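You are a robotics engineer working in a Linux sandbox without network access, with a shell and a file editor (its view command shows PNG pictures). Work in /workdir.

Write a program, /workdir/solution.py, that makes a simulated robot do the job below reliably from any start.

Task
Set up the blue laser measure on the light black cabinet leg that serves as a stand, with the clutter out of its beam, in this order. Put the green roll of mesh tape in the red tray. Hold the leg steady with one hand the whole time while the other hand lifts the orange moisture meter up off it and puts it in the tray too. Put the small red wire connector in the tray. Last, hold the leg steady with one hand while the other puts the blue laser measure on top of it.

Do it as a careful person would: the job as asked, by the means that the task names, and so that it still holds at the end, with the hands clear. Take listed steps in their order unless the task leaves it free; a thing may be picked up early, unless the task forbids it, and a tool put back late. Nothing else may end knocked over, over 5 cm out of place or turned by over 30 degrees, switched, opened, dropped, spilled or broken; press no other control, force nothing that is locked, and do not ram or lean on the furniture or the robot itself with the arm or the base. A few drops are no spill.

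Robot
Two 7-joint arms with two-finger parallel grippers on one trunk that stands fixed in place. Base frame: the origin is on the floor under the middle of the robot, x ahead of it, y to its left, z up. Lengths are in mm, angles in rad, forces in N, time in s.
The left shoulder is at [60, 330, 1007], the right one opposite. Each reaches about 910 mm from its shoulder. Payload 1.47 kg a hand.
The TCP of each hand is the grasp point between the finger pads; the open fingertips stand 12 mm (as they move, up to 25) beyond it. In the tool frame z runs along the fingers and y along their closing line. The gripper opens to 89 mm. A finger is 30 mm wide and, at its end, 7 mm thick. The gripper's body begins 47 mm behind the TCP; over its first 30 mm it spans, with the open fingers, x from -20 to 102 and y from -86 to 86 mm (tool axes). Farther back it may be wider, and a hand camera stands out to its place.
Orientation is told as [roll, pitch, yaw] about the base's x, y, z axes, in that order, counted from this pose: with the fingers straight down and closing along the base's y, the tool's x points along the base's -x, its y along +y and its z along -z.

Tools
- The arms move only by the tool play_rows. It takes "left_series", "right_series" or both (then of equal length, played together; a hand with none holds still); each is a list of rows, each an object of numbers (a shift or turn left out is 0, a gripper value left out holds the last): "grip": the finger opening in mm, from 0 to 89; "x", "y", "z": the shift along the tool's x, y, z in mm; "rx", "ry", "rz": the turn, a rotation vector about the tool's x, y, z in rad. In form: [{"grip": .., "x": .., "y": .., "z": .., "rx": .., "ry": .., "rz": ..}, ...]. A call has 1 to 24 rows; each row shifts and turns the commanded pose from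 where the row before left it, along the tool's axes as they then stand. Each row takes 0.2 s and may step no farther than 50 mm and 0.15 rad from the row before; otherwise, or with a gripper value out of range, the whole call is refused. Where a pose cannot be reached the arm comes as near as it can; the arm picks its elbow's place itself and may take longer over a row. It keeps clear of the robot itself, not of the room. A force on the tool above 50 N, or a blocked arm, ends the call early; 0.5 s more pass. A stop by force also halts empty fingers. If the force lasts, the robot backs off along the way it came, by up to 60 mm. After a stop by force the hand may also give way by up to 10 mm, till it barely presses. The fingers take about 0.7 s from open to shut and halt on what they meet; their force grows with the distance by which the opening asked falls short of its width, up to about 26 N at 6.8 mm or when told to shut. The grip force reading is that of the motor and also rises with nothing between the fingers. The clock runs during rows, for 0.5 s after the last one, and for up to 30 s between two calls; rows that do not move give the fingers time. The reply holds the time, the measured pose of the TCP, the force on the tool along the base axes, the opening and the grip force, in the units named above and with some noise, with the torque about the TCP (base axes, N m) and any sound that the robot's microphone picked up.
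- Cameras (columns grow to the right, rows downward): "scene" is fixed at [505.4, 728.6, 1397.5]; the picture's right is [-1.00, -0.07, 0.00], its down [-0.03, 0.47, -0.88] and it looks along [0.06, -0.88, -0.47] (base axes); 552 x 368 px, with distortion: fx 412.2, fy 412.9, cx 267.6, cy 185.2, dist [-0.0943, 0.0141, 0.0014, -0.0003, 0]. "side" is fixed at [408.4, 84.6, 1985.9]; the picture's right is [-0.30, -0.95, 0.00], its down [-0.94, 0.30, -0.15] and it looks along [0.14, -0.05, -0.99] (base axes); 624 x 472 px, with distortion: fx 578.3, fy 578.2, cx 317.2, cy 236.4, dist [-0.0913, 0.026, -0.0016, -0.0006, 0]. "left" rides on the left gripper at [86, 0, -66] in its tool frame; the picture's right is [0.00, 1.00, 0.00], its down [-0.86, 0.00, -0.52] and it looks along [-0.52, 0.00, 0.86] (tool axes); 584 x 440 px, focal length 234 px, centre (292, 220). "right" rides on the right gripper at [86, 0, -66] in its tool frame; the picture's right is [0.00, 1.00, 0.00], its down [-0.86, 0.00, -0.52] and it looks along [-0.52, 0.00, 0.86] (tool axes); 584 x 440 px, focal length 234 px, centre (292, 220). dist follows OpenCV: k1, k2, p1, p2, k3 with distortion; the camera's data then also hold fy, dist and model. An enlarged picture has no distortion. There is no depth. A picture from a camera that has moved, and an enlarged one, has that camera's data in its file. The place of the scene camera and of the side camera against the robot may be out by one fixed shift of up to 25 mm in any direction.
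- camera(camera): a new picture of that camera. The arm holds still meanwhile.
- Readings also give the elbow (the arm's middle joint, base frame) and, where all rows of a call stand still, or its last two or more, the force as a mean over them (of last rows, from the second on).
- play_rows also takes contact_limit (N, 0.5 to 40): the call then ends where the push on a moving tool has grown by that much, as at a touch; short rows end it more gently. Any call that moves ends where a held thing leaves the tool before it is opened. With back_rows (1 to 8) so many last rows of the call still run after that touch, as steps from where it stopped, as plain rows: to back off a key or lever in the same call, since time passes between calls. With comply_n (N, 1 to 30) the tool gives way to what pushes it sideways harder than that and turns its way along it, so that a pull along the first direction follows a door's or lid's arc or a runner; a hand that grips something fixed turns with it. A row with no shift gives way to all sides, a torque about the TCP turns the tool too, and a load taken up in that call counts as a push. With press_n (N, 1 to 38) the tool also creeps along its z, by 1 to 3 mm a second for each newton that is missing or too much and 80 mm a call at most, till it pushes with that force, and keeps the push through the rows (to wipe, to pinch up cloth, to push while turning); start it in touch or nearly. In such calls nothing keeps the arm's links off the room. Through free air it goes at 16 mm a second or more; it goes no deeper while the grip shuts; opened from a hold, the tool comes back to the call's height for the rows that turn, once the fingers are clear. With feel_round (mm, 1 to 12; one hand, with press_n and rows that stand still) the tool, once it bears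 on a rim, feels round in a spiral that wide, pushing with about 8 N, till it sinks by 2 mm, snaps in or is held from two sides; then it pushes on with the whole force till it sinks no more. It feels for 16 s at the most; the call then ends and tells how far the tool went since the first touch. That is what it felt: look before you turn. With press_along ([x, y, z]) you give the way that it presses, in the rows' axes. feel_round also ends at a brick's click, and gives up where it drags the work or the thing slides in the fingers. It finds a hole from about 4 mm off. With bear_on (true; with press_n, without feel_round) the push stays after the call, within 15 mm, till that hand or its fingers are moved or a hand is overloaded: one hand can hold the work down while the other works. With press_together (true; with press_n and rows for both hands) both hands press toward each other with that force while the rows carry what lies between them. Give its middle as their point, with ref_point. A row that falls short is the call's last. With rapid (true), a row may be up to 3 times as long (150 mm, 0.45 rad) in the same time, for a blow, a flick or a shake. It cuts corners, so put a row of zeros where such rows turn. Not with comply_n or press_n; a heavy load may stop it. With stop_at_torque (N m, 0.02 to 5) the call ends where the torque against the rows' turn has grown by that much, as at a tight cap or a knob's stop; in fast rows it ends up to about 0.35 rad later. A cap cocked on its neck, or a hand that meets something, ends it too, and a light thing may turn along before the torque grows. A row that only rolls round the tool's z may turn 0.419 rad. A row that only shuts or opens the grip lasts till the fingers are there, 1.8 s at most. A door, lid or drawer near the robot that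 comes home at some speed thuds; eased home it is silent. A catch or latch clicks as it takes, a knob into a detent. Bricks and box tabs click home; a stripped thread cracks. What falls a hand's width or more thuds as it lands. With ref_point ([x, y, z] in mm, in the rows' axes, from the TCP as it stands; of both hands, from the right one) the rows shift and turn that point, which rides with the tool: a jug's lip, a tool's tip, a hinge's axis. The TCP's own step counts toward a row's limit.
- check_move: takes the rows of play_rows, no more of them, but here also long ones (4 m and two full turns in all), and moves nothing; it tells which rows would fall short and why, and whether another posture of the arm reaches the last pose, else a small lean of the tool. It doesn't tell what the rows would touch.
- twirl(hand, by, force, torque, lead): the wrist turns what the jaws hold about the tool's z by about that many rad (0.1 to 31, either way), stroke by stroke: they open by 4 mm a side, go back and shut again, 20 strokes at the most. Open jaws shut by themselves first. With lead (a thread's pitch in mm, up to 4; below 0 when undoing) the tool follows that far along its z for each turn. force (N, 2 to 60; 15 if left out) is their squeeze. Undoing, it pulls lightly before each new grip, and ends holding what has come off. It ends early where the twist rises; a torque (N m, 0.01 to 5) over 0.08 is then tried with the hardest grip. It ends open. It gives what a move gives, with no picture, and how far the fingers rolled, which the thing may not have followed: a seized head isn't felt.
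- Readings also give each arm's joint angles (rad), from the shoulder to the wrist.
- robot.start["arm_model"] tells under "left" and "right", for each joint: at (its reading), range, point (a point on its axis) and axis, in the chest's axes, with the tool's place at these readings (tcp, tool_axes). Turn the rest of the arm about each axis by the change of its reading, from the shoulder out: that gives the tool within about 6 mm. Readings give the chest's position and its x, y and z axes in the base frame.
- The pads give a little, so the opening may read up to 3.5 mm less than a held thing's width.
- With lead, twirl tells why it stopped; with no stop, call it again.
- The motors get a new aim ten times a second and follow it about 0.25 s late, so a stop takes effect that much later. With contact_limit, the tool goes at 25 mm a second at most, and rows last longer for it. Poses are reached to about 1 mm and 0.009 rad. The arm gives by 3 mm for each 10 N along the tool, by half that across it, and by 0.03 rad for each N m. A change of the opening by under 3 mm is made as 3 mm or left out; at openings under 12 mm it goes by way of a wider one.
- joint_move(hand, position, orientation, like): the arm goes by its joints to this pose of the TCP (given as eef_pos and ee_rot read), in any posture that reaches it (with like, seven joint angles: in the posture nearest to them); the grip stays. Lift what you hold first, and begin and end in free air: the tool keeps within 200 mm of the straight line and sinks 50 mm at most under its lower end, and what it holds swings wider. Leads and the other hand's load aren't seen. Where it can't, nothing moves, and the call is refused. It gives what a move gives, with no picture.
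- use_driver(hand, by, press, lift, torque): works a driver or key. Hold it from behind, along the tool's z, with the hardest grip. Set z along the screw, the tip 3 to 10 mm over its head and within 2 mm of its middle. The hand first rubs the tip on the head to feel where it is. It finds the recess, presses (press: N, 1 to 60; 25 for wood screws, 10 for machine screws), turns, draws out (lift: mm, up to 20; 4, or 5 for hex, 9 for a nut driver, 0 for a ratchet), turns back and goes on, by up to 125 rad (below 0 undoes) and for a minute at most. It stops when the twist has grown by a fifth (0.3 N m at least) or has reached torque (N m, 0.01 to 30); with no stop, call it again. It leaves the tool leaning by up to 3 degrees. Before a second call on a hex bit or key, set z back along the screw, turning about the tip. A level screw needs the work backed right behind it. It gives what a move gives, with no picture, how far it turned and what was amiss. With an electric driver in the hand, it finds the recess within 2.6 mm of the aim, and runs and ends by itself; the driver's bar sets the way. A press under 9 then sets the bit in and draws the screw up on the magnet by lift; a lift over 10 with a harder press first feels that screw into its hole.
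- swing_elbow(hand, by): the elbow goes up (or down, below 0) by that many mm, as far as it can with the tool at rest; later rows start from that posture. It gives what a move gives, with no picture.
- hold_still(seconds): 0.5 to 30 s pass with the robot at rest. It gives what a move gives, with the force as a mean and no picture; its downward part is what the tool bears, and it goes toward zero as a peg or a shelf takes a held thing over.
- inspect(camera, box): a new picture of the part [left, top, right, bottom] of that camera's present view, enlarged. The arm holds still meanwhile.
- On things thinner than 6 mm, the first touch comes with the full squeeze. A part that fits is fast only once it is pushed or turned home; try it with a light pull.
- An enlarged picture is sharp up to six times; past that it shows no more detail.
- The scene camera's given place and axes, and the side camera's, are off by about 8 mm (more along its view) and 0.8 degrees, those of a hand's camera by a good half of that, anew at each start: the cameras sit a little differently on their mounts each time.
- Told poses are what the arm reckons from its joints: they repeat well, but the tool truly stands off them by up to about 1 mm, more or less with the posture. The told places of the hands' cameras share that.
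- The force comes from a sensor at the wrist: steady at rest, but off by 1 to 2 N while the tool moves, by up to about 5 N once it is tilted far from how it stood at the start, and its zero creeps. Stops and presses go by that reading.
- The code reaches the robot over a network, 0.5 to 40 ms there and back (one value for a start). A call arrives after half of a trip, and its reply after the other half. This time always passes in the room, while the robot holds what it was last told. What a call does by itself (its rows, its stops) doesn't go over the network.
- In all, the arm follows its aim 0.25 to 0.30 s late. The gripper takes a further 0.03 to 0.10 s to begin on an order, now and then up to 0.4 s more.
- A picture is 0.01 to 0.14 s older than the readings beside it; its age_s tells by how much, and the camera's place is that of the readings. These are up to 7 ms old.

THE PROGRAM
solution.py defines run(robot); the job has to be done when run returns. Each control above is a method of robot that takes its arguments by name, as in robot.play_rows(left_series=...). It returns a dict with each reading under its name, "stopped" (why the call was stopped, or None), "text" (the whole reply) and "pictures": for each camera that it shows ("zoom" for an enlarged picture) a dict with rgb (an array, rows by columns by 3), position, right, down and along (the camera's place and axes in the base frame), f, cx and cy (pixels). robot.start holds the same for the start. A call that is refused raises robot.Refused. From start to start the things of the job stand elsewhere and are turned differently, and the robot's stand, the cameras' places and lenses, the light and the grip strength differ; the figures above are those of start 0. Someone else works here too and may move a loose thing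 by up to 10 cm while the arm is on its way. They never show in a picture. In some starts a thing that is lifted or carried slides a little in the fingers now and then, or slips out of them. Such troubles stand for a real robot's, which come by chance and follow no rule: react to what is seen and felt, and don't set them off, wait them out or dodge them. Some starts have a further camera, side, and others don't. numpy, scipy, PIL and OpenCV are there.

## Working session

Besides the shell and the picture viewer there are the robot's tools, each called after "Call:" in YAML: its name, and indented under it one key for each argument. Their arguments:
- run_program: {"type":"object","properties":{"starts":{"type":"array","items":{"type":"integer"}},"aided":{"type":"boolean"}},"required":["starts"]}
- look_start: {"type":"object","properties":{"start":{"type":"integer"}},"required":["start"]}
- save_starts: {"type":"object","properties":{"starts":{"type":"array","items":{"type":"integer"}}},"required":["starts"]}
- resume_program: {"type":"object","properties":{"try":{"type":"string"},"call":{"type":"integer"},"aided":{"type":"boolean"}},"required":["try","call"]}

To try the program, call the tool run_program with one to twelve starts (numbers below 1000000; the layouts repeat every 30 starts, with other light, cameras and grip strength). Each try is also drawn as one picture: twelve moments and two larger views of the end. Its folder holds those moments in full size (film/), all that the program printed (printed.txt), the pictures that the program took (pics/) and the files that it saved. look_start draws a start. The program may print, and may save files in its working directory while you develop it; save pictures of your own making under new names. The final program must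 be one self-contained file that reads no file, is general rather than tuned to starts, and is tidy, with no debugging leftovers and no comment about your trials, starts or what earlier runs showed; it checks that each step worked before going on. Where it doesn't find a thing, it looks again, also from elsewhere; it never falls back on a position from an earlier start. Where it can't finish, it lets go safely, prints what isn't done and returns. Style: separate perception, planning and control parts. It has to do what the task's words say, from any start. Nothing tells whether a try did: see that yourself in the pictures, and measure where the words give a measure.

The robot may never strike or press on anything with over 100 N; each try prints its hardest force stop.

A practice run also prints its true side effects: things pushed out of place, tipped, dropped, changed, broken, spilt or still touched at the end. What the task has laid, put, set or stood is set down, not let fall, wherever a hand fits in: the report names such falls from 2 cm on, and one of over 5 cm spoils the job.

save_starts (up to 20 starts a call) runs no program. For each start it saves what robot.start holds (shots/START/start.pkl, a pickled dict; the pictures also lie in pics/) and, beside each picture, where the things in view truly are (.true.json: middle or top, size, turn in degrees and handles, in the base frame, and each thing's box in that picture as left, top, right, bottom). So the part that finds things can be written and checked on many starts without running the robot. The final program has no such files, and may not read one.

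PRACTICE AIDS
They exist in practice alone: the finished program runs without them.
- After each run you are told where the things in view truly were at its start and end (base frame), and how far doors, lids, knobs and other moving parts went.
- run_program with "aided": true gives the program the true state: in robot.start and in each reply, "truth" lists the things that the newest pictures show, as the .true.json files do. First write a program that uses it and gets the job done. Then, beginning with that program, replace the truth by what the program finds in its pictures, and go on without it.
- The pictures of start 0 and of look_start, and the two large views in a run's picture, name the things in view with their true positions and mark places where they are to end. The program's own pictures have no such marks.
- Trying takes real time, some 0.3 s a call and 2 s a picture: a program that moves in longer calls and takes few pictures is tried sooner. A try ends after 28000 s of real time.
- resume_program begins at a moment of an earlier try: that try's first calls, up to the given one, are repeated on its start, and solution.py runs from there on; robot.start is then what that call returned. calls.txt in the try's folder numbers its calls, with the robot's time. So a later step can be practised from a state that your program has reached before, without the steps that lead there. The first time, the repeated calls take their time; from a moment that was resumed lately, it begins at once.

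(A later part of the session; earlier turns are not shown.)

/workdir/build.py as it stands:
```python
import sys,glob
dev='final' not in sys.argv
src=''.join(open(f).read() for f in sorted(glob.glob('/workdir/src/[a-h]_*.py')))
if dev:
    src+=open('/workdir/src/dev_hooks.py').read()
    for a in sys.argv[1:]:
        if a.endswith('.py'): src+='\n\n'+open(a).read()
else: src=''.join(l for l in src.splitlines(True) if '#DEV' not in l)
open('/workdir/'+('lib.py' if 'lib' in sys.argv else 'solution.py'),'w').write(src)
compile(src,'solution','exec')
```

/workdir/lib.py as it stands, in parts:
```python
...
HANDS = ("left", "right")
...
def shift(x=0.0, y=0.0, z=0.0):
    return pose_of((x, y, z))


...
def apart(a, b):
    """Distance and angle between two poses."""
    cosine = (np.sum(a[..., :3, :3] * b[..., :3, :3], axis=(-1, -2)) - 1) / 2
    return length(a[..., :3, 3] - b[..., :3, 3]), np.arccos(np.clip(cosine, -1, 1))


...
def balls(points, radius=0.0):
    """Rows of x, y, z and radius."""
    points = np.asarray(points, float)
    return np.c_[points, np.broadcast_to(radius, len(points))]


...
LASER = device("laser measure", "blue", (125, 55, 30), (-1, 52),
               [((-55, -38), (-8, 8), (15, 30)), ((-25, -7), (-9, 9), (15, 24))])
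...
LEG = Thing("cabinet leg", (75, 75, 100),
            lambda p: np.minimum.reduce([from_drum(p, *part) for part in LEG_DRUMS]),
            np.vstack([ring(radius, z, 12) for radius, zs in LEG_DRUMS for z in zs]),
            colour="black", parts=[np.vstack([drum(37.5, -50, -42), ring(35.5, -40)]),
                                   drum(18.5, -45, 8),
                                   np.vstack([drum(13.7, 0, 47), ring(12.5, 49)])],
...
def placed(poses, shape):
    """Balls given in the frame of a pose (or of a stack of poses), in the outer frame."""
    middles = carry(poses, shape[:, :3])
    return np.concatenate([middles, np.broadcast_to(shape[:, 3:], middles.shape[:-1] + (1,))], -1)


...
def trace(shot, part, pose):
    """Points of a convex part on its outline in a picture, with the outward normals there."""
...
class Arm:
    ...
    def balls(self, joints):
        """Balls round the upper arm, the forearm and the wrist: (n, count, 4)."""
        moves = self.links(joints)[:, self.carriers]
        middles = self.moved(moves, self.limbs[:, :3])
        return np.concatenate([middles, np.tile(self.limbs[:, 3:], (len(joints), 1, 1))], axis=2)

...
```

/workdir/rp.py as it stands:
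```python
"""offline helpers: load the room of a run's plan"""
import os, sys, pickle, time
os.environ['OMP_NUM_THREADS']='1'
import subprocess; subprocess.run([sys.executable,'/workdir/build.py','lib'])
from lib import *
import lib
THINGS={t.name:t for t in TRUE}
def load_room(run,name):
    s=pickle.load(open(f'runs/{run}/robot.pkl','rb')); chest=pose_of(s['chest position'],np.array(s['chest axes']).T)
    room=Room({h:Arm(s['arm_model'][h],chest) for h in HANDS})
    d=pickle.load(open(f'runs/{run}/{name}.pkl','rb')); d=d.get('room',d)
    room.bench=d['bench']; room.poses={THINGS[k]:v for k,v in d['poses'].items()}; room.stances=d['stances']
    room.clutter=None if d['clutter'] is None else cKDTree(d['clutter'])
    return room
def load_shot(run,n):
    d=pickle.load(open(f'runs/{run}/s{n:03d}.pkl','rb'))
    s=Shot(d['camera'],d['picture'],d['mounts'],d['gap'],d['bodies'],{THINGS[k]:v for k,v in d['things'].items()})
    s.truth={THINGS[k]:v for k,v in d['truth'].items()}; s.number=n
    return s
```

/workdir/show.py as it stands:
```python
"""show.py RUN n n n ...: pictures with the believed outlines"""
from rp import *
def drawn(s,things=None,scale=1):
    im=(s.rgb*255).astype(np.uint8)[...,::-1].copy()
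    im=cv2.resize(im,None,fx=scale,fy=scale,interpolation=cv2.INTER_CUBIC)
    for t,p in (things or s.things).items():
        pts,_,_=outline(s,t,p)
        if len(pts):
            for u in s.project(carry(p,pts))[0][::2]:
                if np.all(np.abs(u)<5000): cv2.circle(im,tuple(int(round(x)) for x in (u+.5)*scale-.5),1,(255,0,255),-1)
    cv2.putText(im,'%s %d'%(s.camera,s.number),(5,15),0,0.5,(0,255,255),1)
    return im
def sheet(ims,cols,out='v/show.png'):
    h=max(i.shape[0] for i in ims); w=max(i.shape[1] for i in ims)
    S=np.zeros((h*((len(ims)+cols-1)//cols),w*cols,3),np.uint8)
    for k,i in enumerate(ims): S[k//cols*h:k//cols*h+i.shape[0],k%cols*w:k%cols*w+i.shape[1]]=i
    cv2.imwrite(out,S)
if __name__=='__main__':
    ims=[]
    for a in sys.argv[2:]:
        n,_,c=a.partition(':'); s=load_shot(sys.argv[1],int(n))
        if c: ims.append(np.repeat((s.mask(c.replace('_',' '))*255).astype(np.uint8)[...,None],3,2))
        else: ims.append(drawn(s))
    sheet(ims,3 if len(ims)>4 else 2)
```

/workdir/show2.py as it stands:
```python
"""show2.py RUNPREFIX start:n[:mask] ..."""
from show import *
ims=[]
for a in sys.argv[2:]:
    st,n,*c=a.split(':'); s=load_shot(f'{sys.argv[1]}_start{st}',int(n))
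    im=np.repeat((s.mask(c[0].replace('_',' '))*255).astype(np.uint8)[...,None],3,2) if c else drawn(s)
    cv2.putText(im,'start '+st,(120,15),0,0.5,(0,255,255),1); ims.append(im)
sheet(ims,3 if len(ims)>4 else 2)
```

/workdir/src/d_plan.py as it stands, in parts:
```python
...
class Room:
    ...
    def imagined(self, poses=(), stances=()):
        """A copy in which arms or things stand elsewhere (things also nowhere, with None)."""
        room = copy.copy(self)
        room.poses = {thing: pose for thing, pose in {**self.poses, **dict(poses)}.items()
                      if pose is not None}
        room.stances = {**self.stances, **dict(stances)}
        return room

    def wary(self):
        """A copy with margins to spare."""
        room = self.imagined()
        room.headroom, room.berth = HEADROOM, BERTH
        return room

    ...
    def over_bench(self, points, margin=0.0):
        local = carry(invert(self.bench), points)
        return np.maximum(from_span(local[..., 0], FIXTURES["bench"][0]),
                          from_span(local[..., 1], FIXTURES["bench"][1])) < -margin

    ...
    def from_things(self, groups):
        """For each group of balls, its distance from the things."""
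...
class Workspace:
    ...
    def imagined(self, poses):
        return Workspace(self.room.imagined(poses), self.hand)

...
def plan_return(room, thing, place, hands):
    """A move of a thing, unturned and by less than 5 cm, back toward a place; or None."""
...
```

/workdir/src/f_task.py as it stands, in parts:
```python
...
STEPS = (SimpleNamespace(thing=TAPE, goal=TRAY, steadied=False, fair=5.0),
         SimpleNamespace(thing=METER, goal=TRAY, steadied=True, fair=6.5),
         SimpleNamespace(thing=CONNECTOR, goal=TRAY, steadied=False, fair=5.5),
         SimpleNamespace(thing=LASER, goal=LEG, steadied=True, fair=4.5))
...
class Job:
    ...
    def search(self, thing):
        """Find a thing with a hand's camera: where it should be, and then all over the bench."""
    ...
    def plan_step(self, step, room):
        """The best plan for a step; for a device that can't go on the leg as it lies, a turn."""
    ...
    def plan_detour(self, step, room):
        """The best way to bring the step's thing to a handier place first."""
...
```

Call:
resume_program:
  try: "032_start108"
  call: 122
  aided: true

```text
start 108: the program ran to its end; ended at 456 s after 125 calls; force stops 0; side effects: none; picture: runs/034_start108/film.png
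truly, at the start (base frame, mm): mesh tape middle [720.0, 255.0, 915.0], turned 60.0 degrees; punch list tray top [421.0, 251.0, 894.0], turned 0.0 degrees; cabinet leg middle [424.0, 500.0, 940.0], turned -90.0 degrees; moisture meter middle [424.0, 493.0, 1004.0], turned -90.0 degrees; wire connector middle [444.0, 369.0, 903.0], turned 165.0 degrees; laser measure middle [582.0, 699.0, 905.0], turned 65.0 degrees; moisture meter power switch middle [424.0, 550.0, 1025.0], turned to -0.0 degrees (shut 0.0, open 50.0); punch list tray middle [421.0, 251.0, 920.0], turned 0.0 degrees; laser measure power switch middle [562.0, 655.0, 927.0], turned to 0.0 degrees (shut 0.0, open 50.0)
truly, at the end (base frame, mm): mesh tape middle [465.0, 251.0, 919.0], turned 34.0 degrees; punch list tray top [421.0, 251.0, 894.0], turned 0.0 degrees; cabinet leg middle [436.0, 513.0, 940.0], turned -93.0 degrees; moisture meter middle [340.0, 252.0, 908.0], turned -82.0 degrees; wire connector middle [465.0, 249.0, 907.0], turned 180.0 degrees; laser measure middle [436.0, 513.0, 1005.0], turned 80.0 degrees; laser measure measure key middle [433.0, 497.0, 1024.0], slid to -0.0 (shut 0.0, open 4.0); laser measure power switch middle [427.0, 466.0, 1027.0], turned to -0.0 degrees (shut 0.0, open 50.0); moisture meter power switch middle [332.0, 309.0, 929.0], turned to -0.0 degrees (shut 0.0, open 50.0); punch list tray middle [421.0, 251.0, 920.0], turned 0.0 degrees
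truly, parts that move: moisture meter power switch turns from 0 (shut) to 50 (open) degrees: -0 at the start, -0 to -0 on the way, -0 at the end; laser measure power switch turns from 0 (shut) to 50 (open) degrees: 0 at the start, 0 to 0 on the way, -0 at the end; laser measure measure key slides from 0 (shut) to 4 (open) mm: -0 at the start, -0 to -0 on the way, -0 at the end
[np.True_, True, True, np.True_]
```

```bash
cd /workdir; python build.py; cat > q37.py <<'E'
"""displace the leg before the laser step; does the planner get there?"""
from rp import *
import re,glob
class FakeJob(Job):
    def __init__(s,room):
        s.room=room; s.hands=SimpleNamespace(hold=None,free=lambda:list(HANDS)); s.tape_ends=(-1,1)
rooms={}
for f in sorted(glob.glob('runs/02[89]_*/trace.txt')+glob.glob('runs/03[0-3]_*/trace.txt')):
    run=f.split('/')[1]; t=open(f).read()
    m=re.search(r'===== laser.*?PLAN (\d+)',t,re.S)
    if m and os.path.exists(f'runs/{run}/p01.pkl'):
        try: r=load_room(run,'p%02d'%int(m.group(1))); p=load_room(run,'p01').poses[LEG]
        except Exception as e: continue
        if apart(r.poses[LEG],p)[0]<8: rooms[int(run.split('start')[1])%30]=(run,r,p)
rng=np.random.default_rng(0); step=STEPS[3]
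for layout in sorted(rooms):
    run,room0,place=rooms[layout]
    for a in rng.uniform(0,1)+np.arange(6)*np.pi/3:
        d=rng.uniform(70,100); leg=shift(d*np.cos(a),d*np.sin(a))@place
        if not room0.over_bench(leg[None,:3,3],45)[0] or room0.imagined({LEG:None}).from_things(placed(leg[None],balls(LEG.skin)))[0]<12: continue
        room=room0.imagined({LEG:leg}); log=[]; t0=time.process_time(); ok=False
        for k in range(5):
            job=FakeJob(room); w=room.wary()
            p=job.plan_step(step,w) or job.plan_step(step,room)
            if p: log.append('plan %.1f'%p.cost); ok=True; break
            dt=job.plan_detour(step,w)
            if not (dt and dt.then):
                c=job.plan_detour(step,room); dt=c if c and (c.then or not dt) else dt
            if dt and dt.then: log.append('detour %.1f'%dt.then.cost); ok=True; break
            r=plan_return(w,LEG,place,HANDS)
            if r: log.append('return'); room=room.imagined({LEG:r.target}); continue
            if dt: log.append('hopeless'); room=room.imagined({LASER:dt.target}); continue
            log.append('stuck'); break
        print(layout,run,'%.0f %.0f'%(np.degrees(a),d),'OK' if ok else 'FAIL',log,'%.0fs'%(time.process_time()-t0),flush=True)
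E
nohup nice -n 15 python q37.py > o37.txt 2>&1 &
sleep 5; python build.py
```

```text
(no output)
```

Call:
run_program:
  starts: [126,127,128,129,130,131,132,133,134,135,136,137]
  aided: true

```text
start 126: the program ran to its end; ended at 274 s after 155 calls; force stops 0; side effects: none; picture: runs/035_start126/film.png
truly, at the start (base frame, mm): mesh tape middle [639.0, -326.0, 915.0], turned -60.0 degrees; punch list tray top [441.0, -88.0, 894.0], turned -45.0 degrees; cabinet leg middle [618.0, 89.0, 940.0], turned -135.0 degrees; moisture meter middle [613.0, 84.0, 1004.0], turned -135.0 degrees; wire connector middle [651.0, -54.0, 903.0], turned 46.0 degrees; laser measure middle [783.0, 282.0, 905.0], turned -2.0 degrees; punch list tray middle [441.0, -88.0, 920.0], turned -45.0 degrees; moisture meter power switch middle [653.0, 125.0, 1025.0], turned to -0.0 degrees (shut 0.0, open 50.0)
truly, at the end (base frame, mm): mesh tape middle [412.0, -53.0, 919.0], turned -35.0 degrees; cabinet leg middle [619.0, 89.0, 940.0], turned -135.0 degrees; moisture meter middle [496.0, -143.0, 908.0], turned -143.0 degrees; wire connector middle [415.0, -52.0, 907.0], turned 58.0 degrees; laser measure middle [620.0, 90.0, 1005.0], turned 50.0 degrees
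truly, parts that move: moisture meter power switch turns from 0 (shut) to 50 (open) degrees: -0 at the start, -0 to -0 on the way, -0 at the end; laser measure power switch turns from 0 (shut) to 50 (open) degrees: 0 at the start, 0 to 0 on the way, -0 at the end; laser measure measure key slides from 0 (shut) to 4 (open) mm: -0 at the start, -0 to -0 on the way, -0 at the end
All four steps are done.

start 127: the program ran to its end; ended at 361 s after 191 calls; force stops 0; side effects: none; picture: runs/035_start127/film.png
truly, at the start (base frame, mm): mesh tape middle [700.0, -366.0, 915.0], turned 177.0 degrees; punch list tray top [487.0, -134.0, 894.0], turned -45.0 degrees; cabinet leg middle [664.0, 43.0, 940.0], turned -135.0 degrees; moisture meter middle [659.0, 38.0, 1004.0], turned -135.0 degrees; wire connector middle [550.0, 6.0, 903.0], turned -112.0 degrees; laser measure middle [926.0, 299.0, 905.0], turned -76.0 degrees; punch list tray middle [487.0, -134.0, 920.0], turned -45.0 degrees; moisture meter power switch middle [699.0, 79.0, 1025.0], turned to -0.0 degrees (shut 0.0, open 50.0)
truly, at the end (base frame, mm): mesh tape middle [458.0, -98.0, 919.0], turned -132.0 degrees; punch list tray top [487.0, -134.0, 894.0], turned -45.0 degrees; cabinet leg middle [663.0, 41.0, 940.0], turned -136.0 degrees; moisture meter middle [539.0, -188.0, 908.0], turned -143.0 degrees; wire connector middle [458.0, -95.0, 907.0], turned -118.0 degrees; laser measure middle [663.0, 42.0, 1005.0], turned -100.0 degrees
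truly, parts that move: moisture meter power switch turns from 0 (shut) to 50 (open) degrees: -0 at the start, -0 to -0 on the way, -0 at the end; laser measure measure key slides from 0 (shut) to 4 (open) mm: -0 at the start, -0 to -0 on the way, -0 at the end; laser measure power switch turns from 0 (shut) to 50 (open) degrees: 0 at the start, 0 to 0 on the way, -0 at the end
All four steps are done.

start 128: the program ran to its end; ended at 331 s after 194 calls; force stops 0; side effects: none; picture: runs/035_start128/film.png
truly, at the start (base frame, mm): mesh tape middle [670.0, -272.0, 915.0], turned -14.0 degrees; punch list tray top [499.0, -38.0, 894.0], turned -141.0 degrees; cabinet leg middle [648.0, 130.0, 940.0], turned -135.0 degrees; moisture meter middle [643.0, 124.0, 1004.0], turned -135.0 degrees; wire connector middle [732.0, 53.0, 903.0], turned 23.0 degrees; laser measure middle [894.0, 198.0, 905.0], turned -156.0 degrees; punch list tray middle [499.0, -38.0, 920.0], turned -141.0 degrees; moisture meter power switch middle [684.0, 165.0, 1025.0], turned to -0.0 degrees (shut 0.0, open 50.0)
truly, at the end (base frame, mm): mesh tape middle [537.0, -14.0, 919.0], turned -5.0 degrees; cabinet leg middle [649.0, 129.0, 940.0], turned -134.0 degrees; moisture meter middle [437.0, -87.0, 908.0], turned 122.0 degrees; wire connector middle [542.0, -15.0, 907.0], turned 96.0 degrees; laser measure middle [649.0, 130.0, 1005.0], turned -160.0 degrees
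truly, parts that move: moisture meter power switch turns from 0 (shut) to 50 (open) degrees: -0 at the start, -0 to -0 on the way, -0 at the end; laser measure measure key slides from 0 (shut) to 4 (open) mm: -0 at the start, -0 to -0 on the way, -0 at the end; laser measure power switch turns from 0 (shut) to 50 (open) degrees: 0 at the start, 0 to 0 on the way, -0 at the end
Trying again to put the mesh tape in the red tray: the mesh tape is not where it was
All four steps are done.

start 129: the program ran to its end; ended at 262 s after 158 calls; force stops 0; side effects: none; picture: runs/035_start129/film.png
truly, at the start (base frame, mm): mesh tape middle [666.0, -288.0, 915.0], turned -48.0 degrees; punch list tray top [443.0, -89.0, 894.0], turned -45.0 degrees; cabinet leg middle [619.0, 88.0, 940.0], turned -135.0 degrees; moisture meter middle [614.0, 83.0, 1004.0], turned -135.0 degrees; wire connector middle [571.0, -49.0, 903.0], turned -135.0 degrees; laser measure middle [875.0, 270.0, 905.0], turned -159.0 degrees; punch list tray middle [443.0, -89.0, 920.0], turned -45.0 degrees; moisture meter power switch middle [655.0, 123.0, 1025.0], turned to -0.0 degrees (shut 0.0, open 50.0)
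truly, at the end (base frame, mm): mesh tape middle [414.0, -53.0, 919.0], turned -24.0 degrees; cabinet leg middle [694.0, 103.0, 940.0], turned -135.0 degrees; moisture meter middle [490.0, -150.0, 908.0], turned -143.0 degrees; wire connector middle [416.0, -53.0, 907.0], turned -124.0 degrees; laser measure middle [695.0, 102.0, 1005.0], turned 90.0 degrees
truly, parts that move: moisture meter power switch turns from 0 (shut) to 50 (open) degrees: -0 at the start, -0 to -0 on the way, -0 at the end; laser measure measure key slides from 0 (shut) to 4 (open) mm: -0 at the start, -0 to -0 on the way, -0 at the end; laser measure power switch turns from 0 (shut) to 50 (open) degrees: 0 at the start, 0 to 0 on the way, -0 at the end
All four steps are done.

start 130: the program ran to its end; ended at 298 s after 172 calls; force stops 0; side effects: none; picture: runs/035_start130/film.png
truly, at the start (base frame, mm): mesh tape middle [677.0, -316.0, 915.0], turned -106.0 degrees; punch list tray top [513.0, -88.0, 894.0], turned -45.0 degrees; cabinet leg middle [689.0, 89.0, 940.0], turned -135.0 degrees; moisture meter middle [684.0, 83.0, 1004.0], turned -135.0 degrees; wire connector middle [670.0, -39.0, 903.0], turned 175.0 degrees; laser measure middle [899.0, 226.0, 905.0], turned -123.0 degrees; moisture meter power switch middle [725.0, 124.0, 1025.0], turned to -0.0 degrees (shut 0.0, open 50.0); punch list tray middle [513.0, -88.0, 920.0], turned -45.0 degrees
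truly, at the end (base frame, mm): mesh tape middle [483.0, -52.0, 919.0], turned -96.0 degrees; punch list tray top [513.0, -88.0, 894.0], turned -45.0 degrees; cabinet leg middle [690.0, 88.0, 940.0], turned -135.0 degrees; moisture meter middle [566.0, -144.0, 908.0], turned -143.0 degrees; wire connector middle [490.0, -53.0, 907.0], turned 173.0 degrees; laser measure middle [691.0, 88.0, 1005.0], turned -130.0 degrees
truly, parts that move: moisture meter power switch turns from 0 (shut) to 50 (open) degrees: -0 at the start, -0 to -0 on the way, -0 at the end; laser measure measure key slides from 0 (shut) to 4 (open) mm: -0 at the start, -0 to -0 on the way, -0 at the end; laser measure power switch turns from 0 (shut) to 50 (open) degrees: 0 at the start, 0 to 0 on the way, -0 at the end
All four steps are done.

start 131: the program ran to its end; ended at 261 s after 151 calls; force stops 0; side effects: none; picture: runs/035_start131/film.png
truly, at the start (base frame, mm): mesh tape middle [626.0, -228.0, 915.0], turned -28.0 degrees; punch list tray top [401.0, -83.0, 894.0], turned -135.0 degrees; cabinet leg middle [670.0, 37.0, 940.0], turned -135.0 degrees; moisture meter middle [665.0, 32.0, 1004.0], turned -135.0 degrees; wire connector middle [613.0, 141.0, 903.0], turned 160.0 degrees; laser measure middle [832.0, 236.0, 905.0], turned -143.0 degrees; punch list tray middle [401.0, -83.0, 920.0], turned -135.0 degrees; moisture meter power switch middle [706.0, 72.0, 1025.0], turned to -0.0 degrees (shut 0.0, open 50.0)
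truly, at the end (base frame, mm): mesh tape middle [365.0, -110.0, 919.0], turned 5.0 degrees; punch list tray top [401.0, -82.0, 894.0], turned -135.0 degrees; cabinet leg middle [670.0, 37.0, 940.0], turned -135.0 degrees; moisture meter middle [458.0, -23.0, 908.0], turned 144.0 degrees; wire connector middle [365.0, -110.0, 907.0], turned 165.0 degrees; laser measure middle [671.0, 37.0, 1005.0], turned 170.0 degrees
truly, parts that move: moisture meter power switch turns from 0 (shut) to 50 (open) degrees: -0 at the start, -0 to -0 on the way, -0 at the end; laser measure measure key slides from 0 (shut) to 4 (open) mm: -0 at the start, -0 to -0 on the way, -0 at the end; laser measure power switch turns from 0 (shut) to 50 (open) degrees: 0 at the start, 0 to 0 on the way, -0 at the end
All four steps are done.

start 132: the program ran to its end; ended at 297 s after 184 calls; force stops 0; side effects: none; picture: runs/035_start132/film.png
truly, at the start (base frame, mm): mesh tape middle [663.0, -235.0, 915.0], turned 117.0 degrees; punch list tray top [424.0, -52.0, 894.0], turned -48.0 degrees; cabinet leg middle [659.0, 119.0, 940.0], turned -135.0 degrees; moisture meter middle [654.0, 114.0, 1004.0], turned -135.0 degrees; wire connector middle [635.0, 204.0, 903.0], turned 111.0 degrees; laser measure middle [738.0, 236.0, 905.0], turned 173.0 degrees; punch list tray middle [424.0, -52.0, 920.0], turned -48.0 degrees; moisture meter power switch middle [694.0, 154.0, 1025.0], turned to -0.0 degrees (shut 0.0, open 50.0)
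truly, at the end (base frame, mm): mesh tape middle [372.0, 2.0, 919.0], turned 79.0 degrees; cabinet leg middle [659.0, 119.0, 940.0], turned -142.0 degrees; moisture meter middle [449.0, -92.0, 908.0], turned -143.0 degrees; wire connector middle [372.0, 1.0, 907.0], turned 65.0 degrees; laser measure middle [660.0, 117.0, 1005.0], turned 180.0 degrees
truly, parts that move: moisture meter power switch turns from 0 (shut) to 50 (open) degrees: -0 at the start, -0 to -0 on the way, -0 at the end; laser measure measure key slides from 0 (shut) to 4 (open) mm: -0 at the start, -0 to -0 on the way, -0 at the end; laser measure power switch turns from 0 (shut) to 50 (open) degrees: 0 at the start, 0 to 0 on the way, -0 at the end
Trying again to put the mesh tape in the red tray: the left hand was stopped: it fell short
Trying again to put the mesh tape in the red tray: there is no way to set the mesh tape down
All four steps are done.

start 133: the program ran to its end; ended at 243 s after 153 calls; force stops 0; side effects: none; picture: runs/035_start133/film.png
truly, at the start (base frame, mm): mesh tape middle [643.0, -305.0, 915.0], turned -38.0 degrees; punch list tray top [425.0, -166.0, 894.0], turned -43.0 degrees; cabinet leg middle [619.0, 17.0, 940.0], turned -135.0 degrees; moisture meter middle [614.0, 12.0, 1004.0], turned -135.0 degrees; wire connector middle [508.0, 38.0, 903.0], turned 146.0 degrees; laser measure middle [746.0, 122.0, 905.0], turned 123.0 degrees; moisture meter power switch middle [655.0, 53.0, 1025.0], turned to -0.0 degrees (shut 0.0, open 50.0); punch list tray middle [425.0, -166.0, 920.0], turned -43.0 degrees
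truly, at the end (base frame, mm): mesh tape middle [396.0, -132.0, 919.0], turned -23.0 degrees; punch list tray top [425.0, -166.0, 894.0], turned -43.0 degrees; cabinet leg middle [619.0, 17.0, 940.0], turned -134.0 degrees; moisture meter middle [477.0, -225.0, 908.0], turned -142.0 degrees; wire connector middle [396.0, -131.0, 907.0], turned 144.0 degrees; laser measure middle [620.0, 17.0, 1005.0], turned -160.0 degrees; punch list tray middle [425.0, -166.0, 920.0], turned -43.0 degrees
truly, parts that move: moisture meter power switch turns from 0 (shut) to 50 (open) degrees: -0 at the start, -0 to -0 on the way, -0 at the end; laser measure measure key slides from 0 (shut) to 4 (open) mm: -0 at the start, -0 to -0 on the way, -0 at the end; laser measure power switch turns from 0 (shut) to 50 (open) degrees: 0 at the start, 0 to 0 on the way, -0 at the end
All four steps are done.

start 134: the program ran to its end; ended at 279 s after 171 calls; force stops 0; side effects: none; picture: runs/035_start134/film.png
truly, at the start (base frame, mm): mesh tape middle [724.0, -411.0, 916.0], turned 48.0 degrees; punch list tray top [489.0, -160.0, 894.0], turned 45.0 degrees; cabinet leg middle [663.0, 45.0, 940.0], turned -135.0 degrees; moisture meter middle [657.0, 39.0, 1004.0], turned -135.0 degrees; wire connector middle [623.0, -57.0, 903.0], turned 176.0 degrees; laser measure middle [692.0, 204.0, 905.0], turned -48.0 degrees; moisture meter power switch middle [698.0, 80.0, 1025.0], turned to -0.0 degrees (shut 0.0, open 50.0); punch list tray middle [489.0, -160.0, 920.0], turned 45.0 degrees; laser measure power switch middle [659.0, 240.0, 927.0], turned to 0.0 degrees (shut 0.0, open 50.0); laser measure measure key middle [681.0, 216.0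, 924.0], slid to -0.0 (shut 0.0, open 4.0)
truly, at the end (base frame, mm): mesh tape middle [461.0, -195.0, 919.0], turned 38.0 degrees; punch list tray top [489.0, -160.0, 894.0], turned 45.0 degrees; cabinet leg middle [663.0, 45.0, 940.0], turned -133.0 degrees; moisture meter middle [542.0, -105.0, 908.0], turned 142.0 degrees; wire connector middle [460.0, -196.0, 907.0], turned -142.0 degrees; laser measure middle [662.0, 45.0, 1005.0], turned -100.0 degrees
truly, parts that move: moisture meter power switch turns from 0 (shut) to 50 (open) degrees: -0 at the start, -0 to -0 on the way, -0 at the end; laser measure power switch turns from 0 (shut) to 50 (open) degrees: 0 at the start, 0 to 0 on the way, -0 at the end; laser measure measure key slides from 0 (shut) to 4 (open) mm: -0 at the start, -0 to -0 on the way, -0 at the end
All four steps are done.

start 135: the program ran to its end; ended at 281 s after 174 calls; force stops 0; side effects: none; picture: runs/035_start135/film.png
truly, at the start (base frame, mm): mesh tape middle [695.0, -315.0, 915.0], turned 177.0 degrees; punch list tray top [502.0, -107.0, 894.0], turned -42.0 degrees; cabinet leg middle [657.0, 50.0, 940.0], turned -135.0 degrees; moisture meter middle [652.0, 45.0, 1004.0], turned -135.0 degrees; wire connector middle [753.0, 91.0, 903.0], turned -141.0 degrees; laser measure middle [821.0, 217.0, 905.0], turned 128.0 degrees; punch list tray middle [502.0, -107.0, 920.0], turned -42.0 degrees; moisture meter power switch middle [692.0, 86.0, 1025.0], turned to -0.0 degrees (shut 0.0, open 50.0)
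truly, at the end (base frame, mm): mesh tape middle [470.0, -78.0, 919.0], turned 175.0 degrees; cabinet leg middle [567.0, 85.0, 940.0], turned -135.0 degrees; moisture meter middle [555.0, -159.0, 908.0], turned -133.0 degrees; wire connector middle [470.0, -78.0, 907.0], turned -122.0 degrees; laser measure middle [567.0, 86.0, 1005.0], turned -130.0 degrees
truly, parts that move: moisture meter power switch turns from 0 (shut) to 50 (open) degrees: -0 at the start, -0 to -0 on the way, -0 at the end; laser measure measure key slides from 0 (shut) to 4 (open) mm: -0 at the start, -0 to -0 on the way, -0 at the end; laser measure power switch turns from 0 (shut) to 50 (open) degrees: 0 at the start, 0 to 0 on the way, -0 at the end
Trying again to put the laser measure on the cabinet leg: the cabinet leg is not where it was
All four steps are done.

start 136: the program ran to its end; ended at 291 s after 174 calls; force stops 0; side effects: none; picture: runs/035_start136/film.png
truly, at the start (base frame, mm): mesh tape middle [600.0, -148.0, 915.0], turned 141.0 degrees; punch list tray top [427.0, -21.0, 894.0], turned -129.0 degrees; cabinet leg middle [657.0, 121.0, 940.0], turned -135.0 degrees; moisture meter middle [652.0, 116.0, 1004.0], turned -135.0 degrees; wire connector middle [579.0, 209.0, 903.0], turned 96.0 degrees; laser measure middle [933.0, 140.0, 905.0], turned 54.0 degrees; punch list tray middle [427.0, -21.0, 920.0], turned -129.0 degrees; moisture meter power switch middle [692.0, 157.0, 1025.0], turned to -0.0 degrees (shut 0.0, open 50.0)
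truly, at the end (base frame, mm): mesh tape middle [452.0, 18.0, 919.0], turned 138.0 degrees; punch list tray top [427.0, -21.0, 894.0], turned -129.0 degrees; cabinet leg middle [658.0, 121.0, 940.0], turned -135.0 degrees; moisture meter middle [380.0, -81.0, 908.0], turned -30.0 degrees; wire connector middle [451.0, 17.0, 907.0], turned 87.0 degrees; laser measure middle [658.0, 121.0, 1005.0], turned 10.0 degrees
truly, parts that move: moisture meter power switch turns from 0 (shut) to 50 (open) degrees: -0 at the start, -0 to -0 on the way, -0 at the end; laser measure power switch turns from 0 (shut) to 50 (open) degrees: 0 at the start, 0 to 0 on the way, -0 at the end; laser measure measure key slides from 0 (shut) to 4 (open) mm: -0 at the start, -0 to -0 on the way, -0 at the end
All four steps are done.

start 137: the program ran to its end; ended at 299 s after 188 calls; force stops 0; side effects: none; picture: runs/035_start137/film.png
truly, at the start (base frame, mm): mesh tape middle [727.0, -397.0, 915.0], turned 115.0 degrees; punch list tray top [432.0, -149.0, 894.0], turned -45.0 degrees; cabinet leg middle [609.0, 28.0, 940.0], turned -135.0 degrees; moisture meter middle [604.0, 22.0, 1004.0], turned -135.0 degrees; wire connector middle [491.0, -18.0, 903.0], turned 118.0 degrees; laser measure middle [803.0, 89.0, 905.0], turned 157.0 degrees; moisture meter power switch middle [644.0, 63.0, 1025.0], turned to -0.0 degrees (shut 0.0, open 50.0); punch list tray middle [432.0, -149.0, 920.0], turned -45.0 degrees
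truly, at the end (base frame, mm): mesh tape middle [461.0, -184.0, 919.0], turned 114.0 degrees; punch list tray top [432.0, -149.0, 894.0], turned -45.0 degrees; cabinet leg middle [700.0, 38.0, 940.0], turned -135.0 degrees; moisture meter middle [380.0, -99.0, 908.0], turned -135.0 degrees; wire connector middle [461.0, -182.0, 907.0], turned 113.0 degrees; laser measure middle [701.0, 37.0, 1005.0], turned -170.0 degrees
truly, parts that move: moisture meter power switch turns from 0 (shut) to 50 (open) degrees: -0 at the start, -0 to -0 on the way, -0 at the end; laser measure measure key slides from 0 (shut) to 4 (open) mm: -0 at the start, -0 to -0 on the way, -0 at the end; laser measure power switch turns from 0 (shut) to 50 (open) degrees: 0 at the start, 0 to 0 on the way, -0 at the end
Trying again to put the laser measure on the cabinet leg: the cabinet leg is not where it was
All four steps are done.
```

```bash
cd /workdir; grep -l "leant" runs/03[3-5]*/trace.txt; grep -c . o37.txt; grep -v " OK \['plan\| OK \['detour" o37.txt; tail -1 o37.txt; awk '/===== mesh/,/===== moist/' runs/035_start132/trace.txt | grep -v "  fit " | cut -c1-250
```

```text
79
10 029_start70 36 98 OK ['return', 'detour 8.0'] 26s
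16 030_start76 31 83 OK ['return', 'return', 'detour 3.8'] 25s
16 030_start76 91 98 OK ['return', 'return', 'detour 3.3'] 23s
18 033_start108 41 70 OK ['return', 'detour 4.0'] 26s
18 033_start108 101 93 OK ['return', 'return', 'detour 5.3'] 24s
18 033_start108 281 72 OK ['detour 3.2'] 17s
 26.5|  26 ===== mesh tape
 26.5|  29 PLAN 1 l 2.3(g1.5 t32 x55 o28|d0.8 sh0 cl16) None
 54.6|  29   > l play_ 1 [ 221.8  533.8 1057. ] F [ 0.3 -0.3 -0.2] g 77.00   
 57.6|  29   > l joint 0 [ 500.6  -29.1 1022.8] F [ 0.  -0.1 -0.2] g 77.00  dq 0.09  
 59.3|  29   > l joint 0 [ 593.5 -217.2 1012.3] F [ 0.  -0.1 -0.4] g 77.00  dq 0.02  
 61.7|  29   > l play_ 6 [ 606.  -237.6  973.2] F [-0.1 -0.1 -0.4] g 77.00   
 64.8|  29   > l play_ 6 [ 618.1 -258.8  935.5] F [ 0.   0.1 -0.5] g 77.00   
 67.5|  29   > l play_ 9 [ 618.2 -258.4  936.2] F [ 0.5 -0.3  0. ] g 46.60   
 67.5|  29 gripped mesh tape 46.60 49
 68.6|  29   > l play_ 3 [ 618.  -259.1  947.8] F [-0.1 -0.1 -2.2] g 46.60   
 68.6|  29 in hand mesh tape 0.98 0.50 True [ 0.1 -1.5 -0.8] [ 0.4  0.2 -0.3] s16 err [0.4 1.1 0.8]
 68.6|  29 delivery 0.80 short 0 cl 17.05 [396.9 -14.2 919. ]
 71.0|  29   > l play_ 6 [ 590.9 -229.7 1017.7] F [ 0.1 -0.2 -2.3] g 45.10   
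 73.2|  29   > l play_ 8 [ 498.1 -152.3 1037. ] F [ 4.6 -8.3 14.5] g 45.90   
 73.2|  29 SETBACK the left hand was stopped: it fell short
 73.2|  29 in hand mesh tape 0.98 0.48 False [17.3  3.9  4. ] [ 6.5 58.2  8. ] s17 err [ 0.5  0.3 -0.7]
 74.5|  30   > l play_ 15 [ 498.3 -151.4 1036.9] F [ 0.5 -0.1 -0.4] g 45.90  stopped in row 3 (left hand): the force on the tool changed by as much as was asked; the commanded pose now li 
 76.9|  30   > l play_ 5 [ 498.  -151.8 1036.7] F [-0.1 -0.5 -0.1] g 60.30   
 76.9|  30       spot tape l18 [ 638.5 -219.4  915. ] -0 up 1 sup 0.85 view 1.00 moved 145.87 err [0.5 0.6 0. ]
 79.5|  30   > l play_ 10 [ 456.6 -132.8 1102.5] F [-0.1  0.1 -0.2] g 60.30   
 79.5|  30 SETBACK there is no way to set the mesh tape down
 81.1|  30   > l joint 0 [ 397.4   34.  1151.1] F [-0.2 -0.1 -0.3] g 60.30  dq 0.01  
 83.3|  30   > l joint 0 [ 221.8  533.4 1056.5] F [ 0.1  0.  -0.4] g 60.30  dq 0.03  
 84.5|  30   > l play_ 1 [ 221.8  533.2 1056.8] F [ 0.  -0.2 -0.2] g 88.80   
 86.8|  30   > r joint 0 [ 477.4 -309.  1103.2] F [-0.1  0.1  0.3] g 88.80  dq 0.01  
 88.1|  30   > r joint 0 [ 563.2 -234.1 1038.4] F [0.1 0.  0.7] g 88.80  dq 0.01  
 88.1|  30       spot tape r19 [ 637.3 -220.   915. ] 0 up 1 sup 0.91 view 1.00 moved 1.36 err [-0.7  0.  -0. ]
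 90.2|  30   > r joint 0 [ 478.  -309.1 1103.5] F [-0.1  0.2  0.5] g 88.80  dq 0.01  
 91.9|  30   > r joint 0 [ 222.  -533.5 1056.8] F [ 0.2  0.1 -0.2] g 88.80  dq 0.03  
 91.9|  30       spot tray s20,s21 [399. -33. 920.] 135 up 1 sup 0.97 view 1.00 moved 30.15 
 95.0|  30   > r joint 0 [ 346.9 -241.  1032. ] F [-0.2 -0.1 -0.1] g 88.80  dq 0.01  
 96.3|  30   > r joint 0 [ 368.1  -60.3 1060. ] F [-0.1 -0.3  0.2] g 88.80  dq 0.02  
 97.8|  30   > r joint 0 [ 346.8 -241.5 1031.9] F [ 0.2  0.2 -0.2] g 88.80  dq 0.01  
 99.8|  30   > r joint 0 [ 221.8 -533.8 1057.2] F [ 0.5 -0.4 -0.1] g 88.80  dq 0.03  
 99.8|  31 PLAN 2 r 2.4(g0.5 t0 x53 o28|d1.8 sh0 cl3) None
101.7|  31   > r play_ 1 [ 221.9 -533.7 1057.1] F [ 0.4 -0.1 -0.2] g 72.20   
103.2|  31   > r joint 0 [ 484.6 -334.6 1083.7] F [ 0.2  0.2 -0.3] g 72.20  dq 0.01  
105.4|  31   > r joint 0 [ 650.6 -272.2 1013.7] F [ 0.4  0.2 -0.1] g 72.20  dq 0.01  
108.6|  31   > r play_ 6 [ 653.  -270.4  967.7] F [0.3 0.  0.2] g 72.20   
110.9|  31   > r play_ 6 [ 650.9 -269.8  923.5] F [0.3 0.5 0.1] g 72.20   
113.5|  31   > r play_ 9 [ 650.9 -270.7  923.4] F [ 0.5 -0.2 -0.1] g 44.40   
113.5|  31 gripped mesh tape 44.40 44
114.7|  31   > r play_ 3 [ 650.7 -270.2  936.1] F [-0.8  0.  -1.4] g 43.70   
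114.7|  31 in hand mesh tape 0.92 0.47 True [-1.6 -0.4 -0.3] [-0.4  0.3  0.2] s26 err [ 0.1 -0.6 -0.1]
114.7|  32 delivery 2.11 short 0 cl 1.85 [371.8   1.9 919. ]
116.8|  32   > r play_ 6 [ 613.8 -284.9 1005.8] F [ 0.2  0.2 -1.9] g 43.70   
119.6|  32   > r play_ 11 [ 406.3 -198.8 1005.2] F [ 0.4  0.  -2.1] g 43.70   
121.9|  32   > r play_ 9 [ 368.8  -49.8 1005.1] F [ 0.2 -0.2 -2. ] g 43.70   
121.9|  32 in hand mesh tape 0.94 0.47 True [ 0.1 -0.  -0. ] [-0.1  0.1 -0.1] s27 err [-0.8 -0.7 -0.3]
122.7|  32   > r play_ 1 [ 370.2  -50.7 1005.4] F [ 0.   0.2 -2.7] g 43.70   
126.2|  32   > r play_ 15 [368.  -49.7 933.6] F [ 0.3  0.4 -2. ] g 43.70   
127.9|  32   > r play_ 8 [368.4 -50.2 928.6] F [ 0.4  0.1 -2. ] g 43.70  stopped in row 6 (right hand): the force on the tool changed by as much as was asked; the commanded pose now l 
127.9|  32 set down True [-0.6  0.2  1.4]
130.0|  32   > r play_ 6 [368.9 -50.6 928.9] F [ 0.2 -0.1  0. ] g 65.10   
132.4|  32   > r play_ 9 [369.3 -51.3 998.6] F [ 0.3 -0.1 -0.1] g 65.10   
133.7|  32   > r joint 0 [ 331.9 -172.  1013.6] F [0.1 0.1 0.1] g 65.10  dq 0.01  
135.3|  32   > r joint 0 [ 221.7 -533.9 1057.4] F [ 0.   0.4 -0.2] g 65.10  dq 0.03  
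136.2|  32   > r play_ 1 [ 221.9 -533.9 1057.2] F [0.  0.3 0. ] g 88.80   
136.2|  32 ===== moisture meter
```

```bash
cd /workdir; awk -F'|' '$1+0>=68 && $1+0<=80' runs/035_start132/trace.txt | cut -c1-400; python show2.py 035 132:16 132:17 132:18 132:19
```

```text
 68.6|  29   > l play_ 3 [ 618.  -259.1  947.8] F [-0.1 -0.1 -2.2] g 46.60   
 68.6|  29 in hand mesh tape 0.98 0.50 True [ 0.1 -1.5 -0.8] [ 0.4  0.2 -0.3] s16 err [0.4 1.1 0.8]
 68.6|  29 delivery 0.80 short 0 cl 17.05 [396.9 -14.2 919. ]
 71.0|  29   > l play_ 6 [ 590.9 -229.7 1017.7] F [ 0.1 -0.2 -2.3] g 45.10   
 73.2|  29   > l play_ 8 [ 498.1 -152.3 1037. ] F [ 4.6 -8.3 14.5] g 45.90   
 73.2|  29 SETBACK the left hand was stopped: it fell short
 73.2|  29 in hand mesh tape 0.98 0.48 False [17.3  3.9  4. ] [ 6.5 58.2  8. ] s17 err [ 0.5  0.3 -0.7]
 74.5|  30   > l play_ 15 [ 498.3 -151.4 1036.9] F [ 0.5 -0.1 -0.4] g 45.90  stopped in row 3 (left hand): the force on the tool changed by as much as was asked; the commanded pose now li 
 76.9|  30   > l play_ 5 [ 498.  -151.8 1036.7] F [-0.1 -0.5 -0.1] g 60.30   
 76.9|  30       spot tape l18 [ 638.5 -219.4  915. ] -0 up 1 sup 0.85 view 1.00 moved 145.87 err [0.5 0.6 0. ]
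 79.5|  30   > l play_ 10 [ 456.6 -132.8 1102.5] F [-0.1  0.1 -0.2] g 60.30   
 79.5|  30 SETBACK there is no way to set the mesh tape down
```

View /workdir/v/show.png

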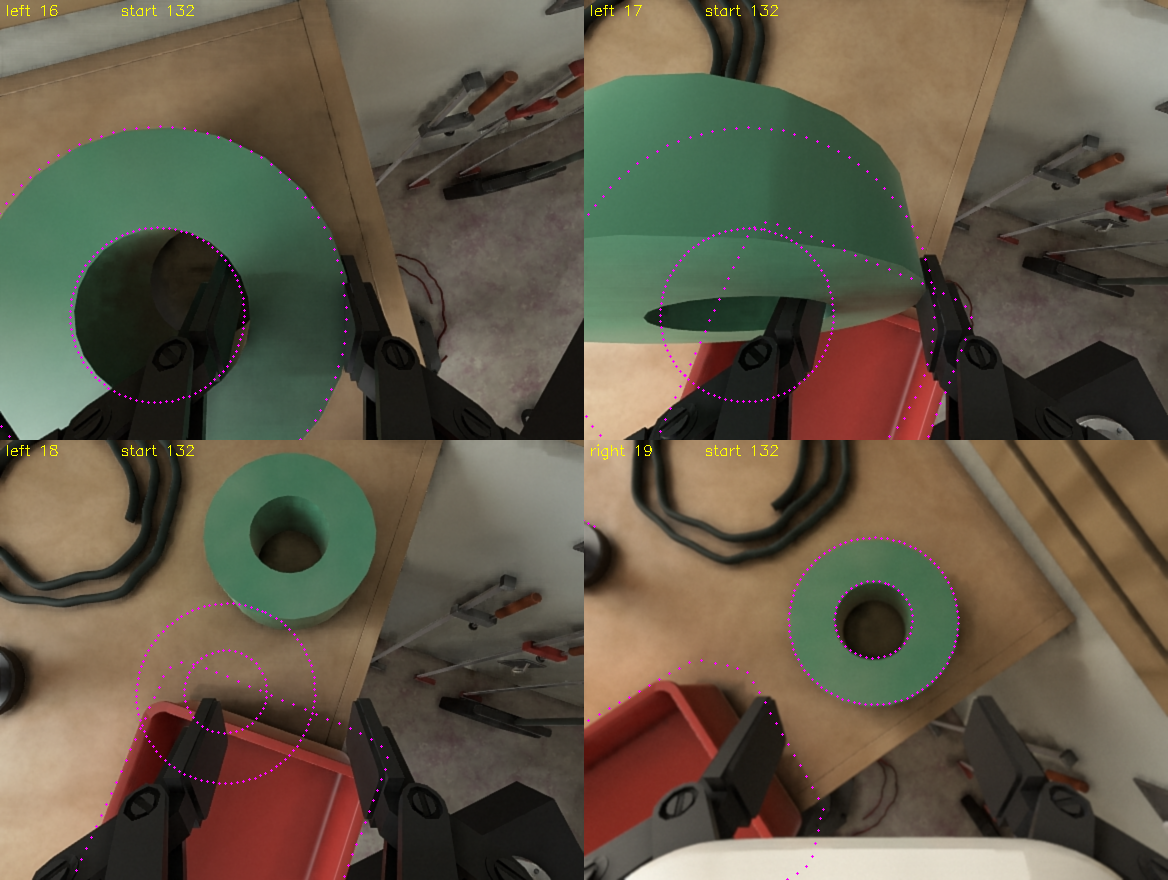

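```bash
cd /workdir; python - <<'E'
import glob,re,numpy as np
rows=[]
for f in sorted(glob.glob('runs/029*/trace.txt')+glob.glob('runs/03*/trace.txt')):
    L=open(f).read().split('\n'); plan=None; cur=None
    for l in L:
        m=re.search(r'PLAN \d+ (\w) [\d.]+\(g([\d.]+) t(\d+) x(\d+)',l)
        if m: plan=m.groups()
        m=re.search(r'gripped mesh tape ([\d.]+) (\d+)',l)
        if m: cur=dict(run=f.split('/')[1],plan=plan,g0=float(m.group(1)),w=int(m.group(2)),gaps=[],rot=[]); rows.append(cur); continue
        if cur is None: continue
        m=re.search(r'> \w play_ .* g ([\d.]+)',l)
        if m: cur['gaps'].append(float(m.group(1)))
        m=re.search(r'in hand mesh tape [\d.]+ [\d.]+ \w+ \[([^\]]*)\] \[([^\]]*)\]',l)
        if m: cur['rot'].append(np.array(m.group(2).split(),float)[:2].tolist())
        if 'set down' in l or 'SETBACK' in l: cur=None
for r in sorted(rows,key=lambda r:(int(r['plan'][2]),r['w'])):
    print(r['run'],'t',r['plan'][2],'w',r['w'],'g',r['g0'],'min',min(r['gaps'] or [0]),r['rot'])
E
```

```text
029_start62 t 0 w 44 g 42.4 min 42.1 [[0.0, 0.1], [-0.2, 0.3]]
029_start64 t 0 w 44 g 42.1 min 41.8 [[0.4, -0.3], [0.1, 0.1]]
029_start65 t 0 w 44 g 42.4 min 42.4 [[0.2, 0.1], [-0.1, 0.1]]
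029_start69 t 0 w 44 g 41.7 min 41.7 [[-0.4, -0.3], [-0.1, 0.2]]
029_start70 t 0 w 44 g 44.7 min 44.4 [[0.2, -0.0], [-0.5, 0.3]]
029_start71 t 0 w 44 g 41.2 min 41.2 [[-0.4, 0.0], [-0.1, 0.1]]
029_start72 t 0 w 44 g 44.7 min 44.7 [[0.0, 0.2], [0.0, 0.1]]
029_start73 t 0 w 44 g 44.5 min 44.5 [[-0.5, -0.0], [0.1, 0.1]]
030_start86 t 0 w 44 g 44.4 min 43.9 [[0.1, 0.0], [-0.1, 0.0]]
030_start89 t 0 w 44 g 45.3 min 44.0 [[0.3, 0.2], [1.5, -0.2]]
030_start91 t 0 w 44 g 41.6 min 41.6 [[0.2, -0.0], [-0.0, 0.0]]
031_start112 t 0 w 44 g 42.4 min 42.4 [[0.3, 0.3], [0.0, 0.2]]
031_start116 t 0 w 44 g 43.9 min 43.9 [[-0.2, -0.6], [0.0, 0.1]]
033_start121 t 0 w 44 g 41.6 min 41.6 [[-0.0, -0.4], [0.0, -0.0]]
033_start125 t 0 w 44 g 45.0 min 44.0 [[0.2, 0.0], [0.0, 0.3]]
035_start126 t 0 w 44 g 42.9 min 42.9 [[-0.4, 0.0], [0.0, 0.2]]
035_start127 t 0 w 44 g 44.4 min 44.4 [[0.5, -0.4], [-0.1, 0.1]]
035_start129 t 0 w 44 g 44.8 min 44.8 [[-0.1, 0.0], [0.0, 0.1]]
035_start130 t 0 w 44 g 44.8 min 44.8 [[0.0, -0.1], [0.0, 0.1]]
035_start131 t 0 w 44 g 41.3 min 41.3 [[-0.1, -0.0], [0.0, -0.1]]
035_start132 t 0 w 44 g 44.4 min 43.7 [[-0.4, 0.3], [-0.1, 0.1]]
035_start133 t 0 w 44 g 44.4 min 44.4 [[0.2, 0.0], [0.1, 0.0]]
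029_start63 t 12 w 46 g 46.0 min 44.8 [[-0.2, -0.0], [-1.5, 7.9], [0.1, 0.1]]
029_start66 t 12 w 46 g 44.1 min 41.4 [[-0.5, -0.2], [-0.1, 0.0]]
029_start67 t 12 w 46 g 46.0 min 45.5 [[-0.1, -0.1], [0.2, 0.0]]
029_start68 t 12 w 46 g 45.6 min 45.6 [[-0.0, -0.2], [0.1, 0.2]]
030_start76 t 12 w 46 g 43.7 min 43.7 [[0.2, -0.5], [0.0, 0.1]]
030_start78 t 12 w 46 g 45.1 min 44.3 [[0.3, 0.0], [-0.7, 4.4], [0.2, 0.0]]
030_start80 t 12 w 46 g 45.6 min 45.1 [[-0.2, -0.6], [-0.1, 0.0]]
030_start82 t 12 w 46 g 43.5 min 42.5 [[0.0, -0.1], [-0.3, 2.8]]
030_start83 t 12 w 46 g 45.6 min 45.2 [[-0.6, 0.1], [-0.1, 0.1]]
030_start88 t 12 w 46 g 45.6 min 45.6 [[0.1, -0.3], [0.1, 0.1]]
030_start90 t 12 w 46 g 46.5 min 45.9 [[0.6, -0.2], [0.1, 0.1]]
031_start104 t 12 w 46 g 46.1 min 46.1 [[-0.5, 0.5], [0.0, 0.1]]
031_start108 t 12 w 46 g 44.0 min 44.0 [[-0.0, -0.5], [0.2, 0.3]]
031_start110 t 12 w 46 g 45.5 min 45.1 [[-0.4, -0.3], [0.0, 0.2]]
031_start113 t 12 w 46 g 45.5 min 42.5 [[-0.1, -0.2], [-0.1, 10.3], [0.3, 0.6]]
031_start118 t 12 w 46 g 44.0 min 44.0 [[0.4, -0.5], [0.0, 0.1]]
031_start120 t 12 w 46 g 45.9 min 45.9 [[0.8, -0.4], [0.1, 0.0]]
031_start74 t 12 w 46 g 46.3 min 46.1 [[-0.2, 0.4], [0.2, 0.0]]
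031_start83 t 12 w 46 g 45.2 min 44.4 [[-0.8, -0.1], [0.3, 4.8], [0.2, -0.2]]
031_start88 t 12 w 46 g 43.9 min 43.5 [[0.4, 0.4], [0.1, 0.2]]
032_start108 t 12 w 46 g 44.0 min 44.0 [[0.2, -0.5], [0.2, 0.2]]
032_start110 t 12 w 46 g 45.1 min 45.1 [[-0.4, -0.3], [0.1, 0.2]]
032_start138 t 12 w 46 g 43.9 min 43.9 [[0.5, -0.1], [-0.2, -0.0]]
032_start83 t 12 w 46 g 45.6 min 45.6 [[-0.2, -0.1], [-0.2, 0.3]]
033_start108 t 12 w 46 g 44.0 min 44.0 [[0.1, -0.5], [0.1, 0.2]]
033_start122 t 12 w 46 g 45.6 min 44.5 [[0.1, -0.1], [1.2, 3.0], [-0.7, 1.0]]
033_start123 t 12 w 46 g 45.6 min 45.6 [[0.1, -0.0], [-0.1, 0.1]]
033_start124 t 12 w 46 g 45.6 min 45.6 [[0.2, -0.6], [0.2, 0.2]]
035_start134 t 12 w 46 g 46.4 min 45.1 [[-0.6, 0.2], [0.4, 2.3]]
035_start135 t 12 w 46 g 44.0 min 43.6 [[0.3, -0.7], [-0.0, 0.1]]
035_start136 t 12 w 46 g 45.4 min 45.4 [[-0.4, -0.1], [-2.4, 2.4], [-0.1, 0.0]]
035_start137 t 12 w 46 g 45.2 min 45.2 [[0.2, -0.0], [0.1, -0.1]]
035_start128 t 24 w 48 g 47.1 min 47.1 [[0.4, -0.5], [0.3, 0.1]]
035_start132 t 32 w 49 g 46.6 min 45.1 [[0.4, 0.2]]
030_start85 t 52 w 49 g 46.4 min 45.2 [[-1.4, -0.2], [0.0, 0.4]]
031_start115 t 52 w 49 g 46.5 min 40.0 [[-0.4, -0.5], [-2.8, 3.6], [0.0, 0.4]]
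032_start115 t 52 w 49 g 46.5 min 46.5 [[0.3, -0.3], [0.2, -0.0]]
032_start145 t 52 w 49 g 48.0 min 45.4 [[-1.6, 0.3], [-0.2, -0.2]]
```

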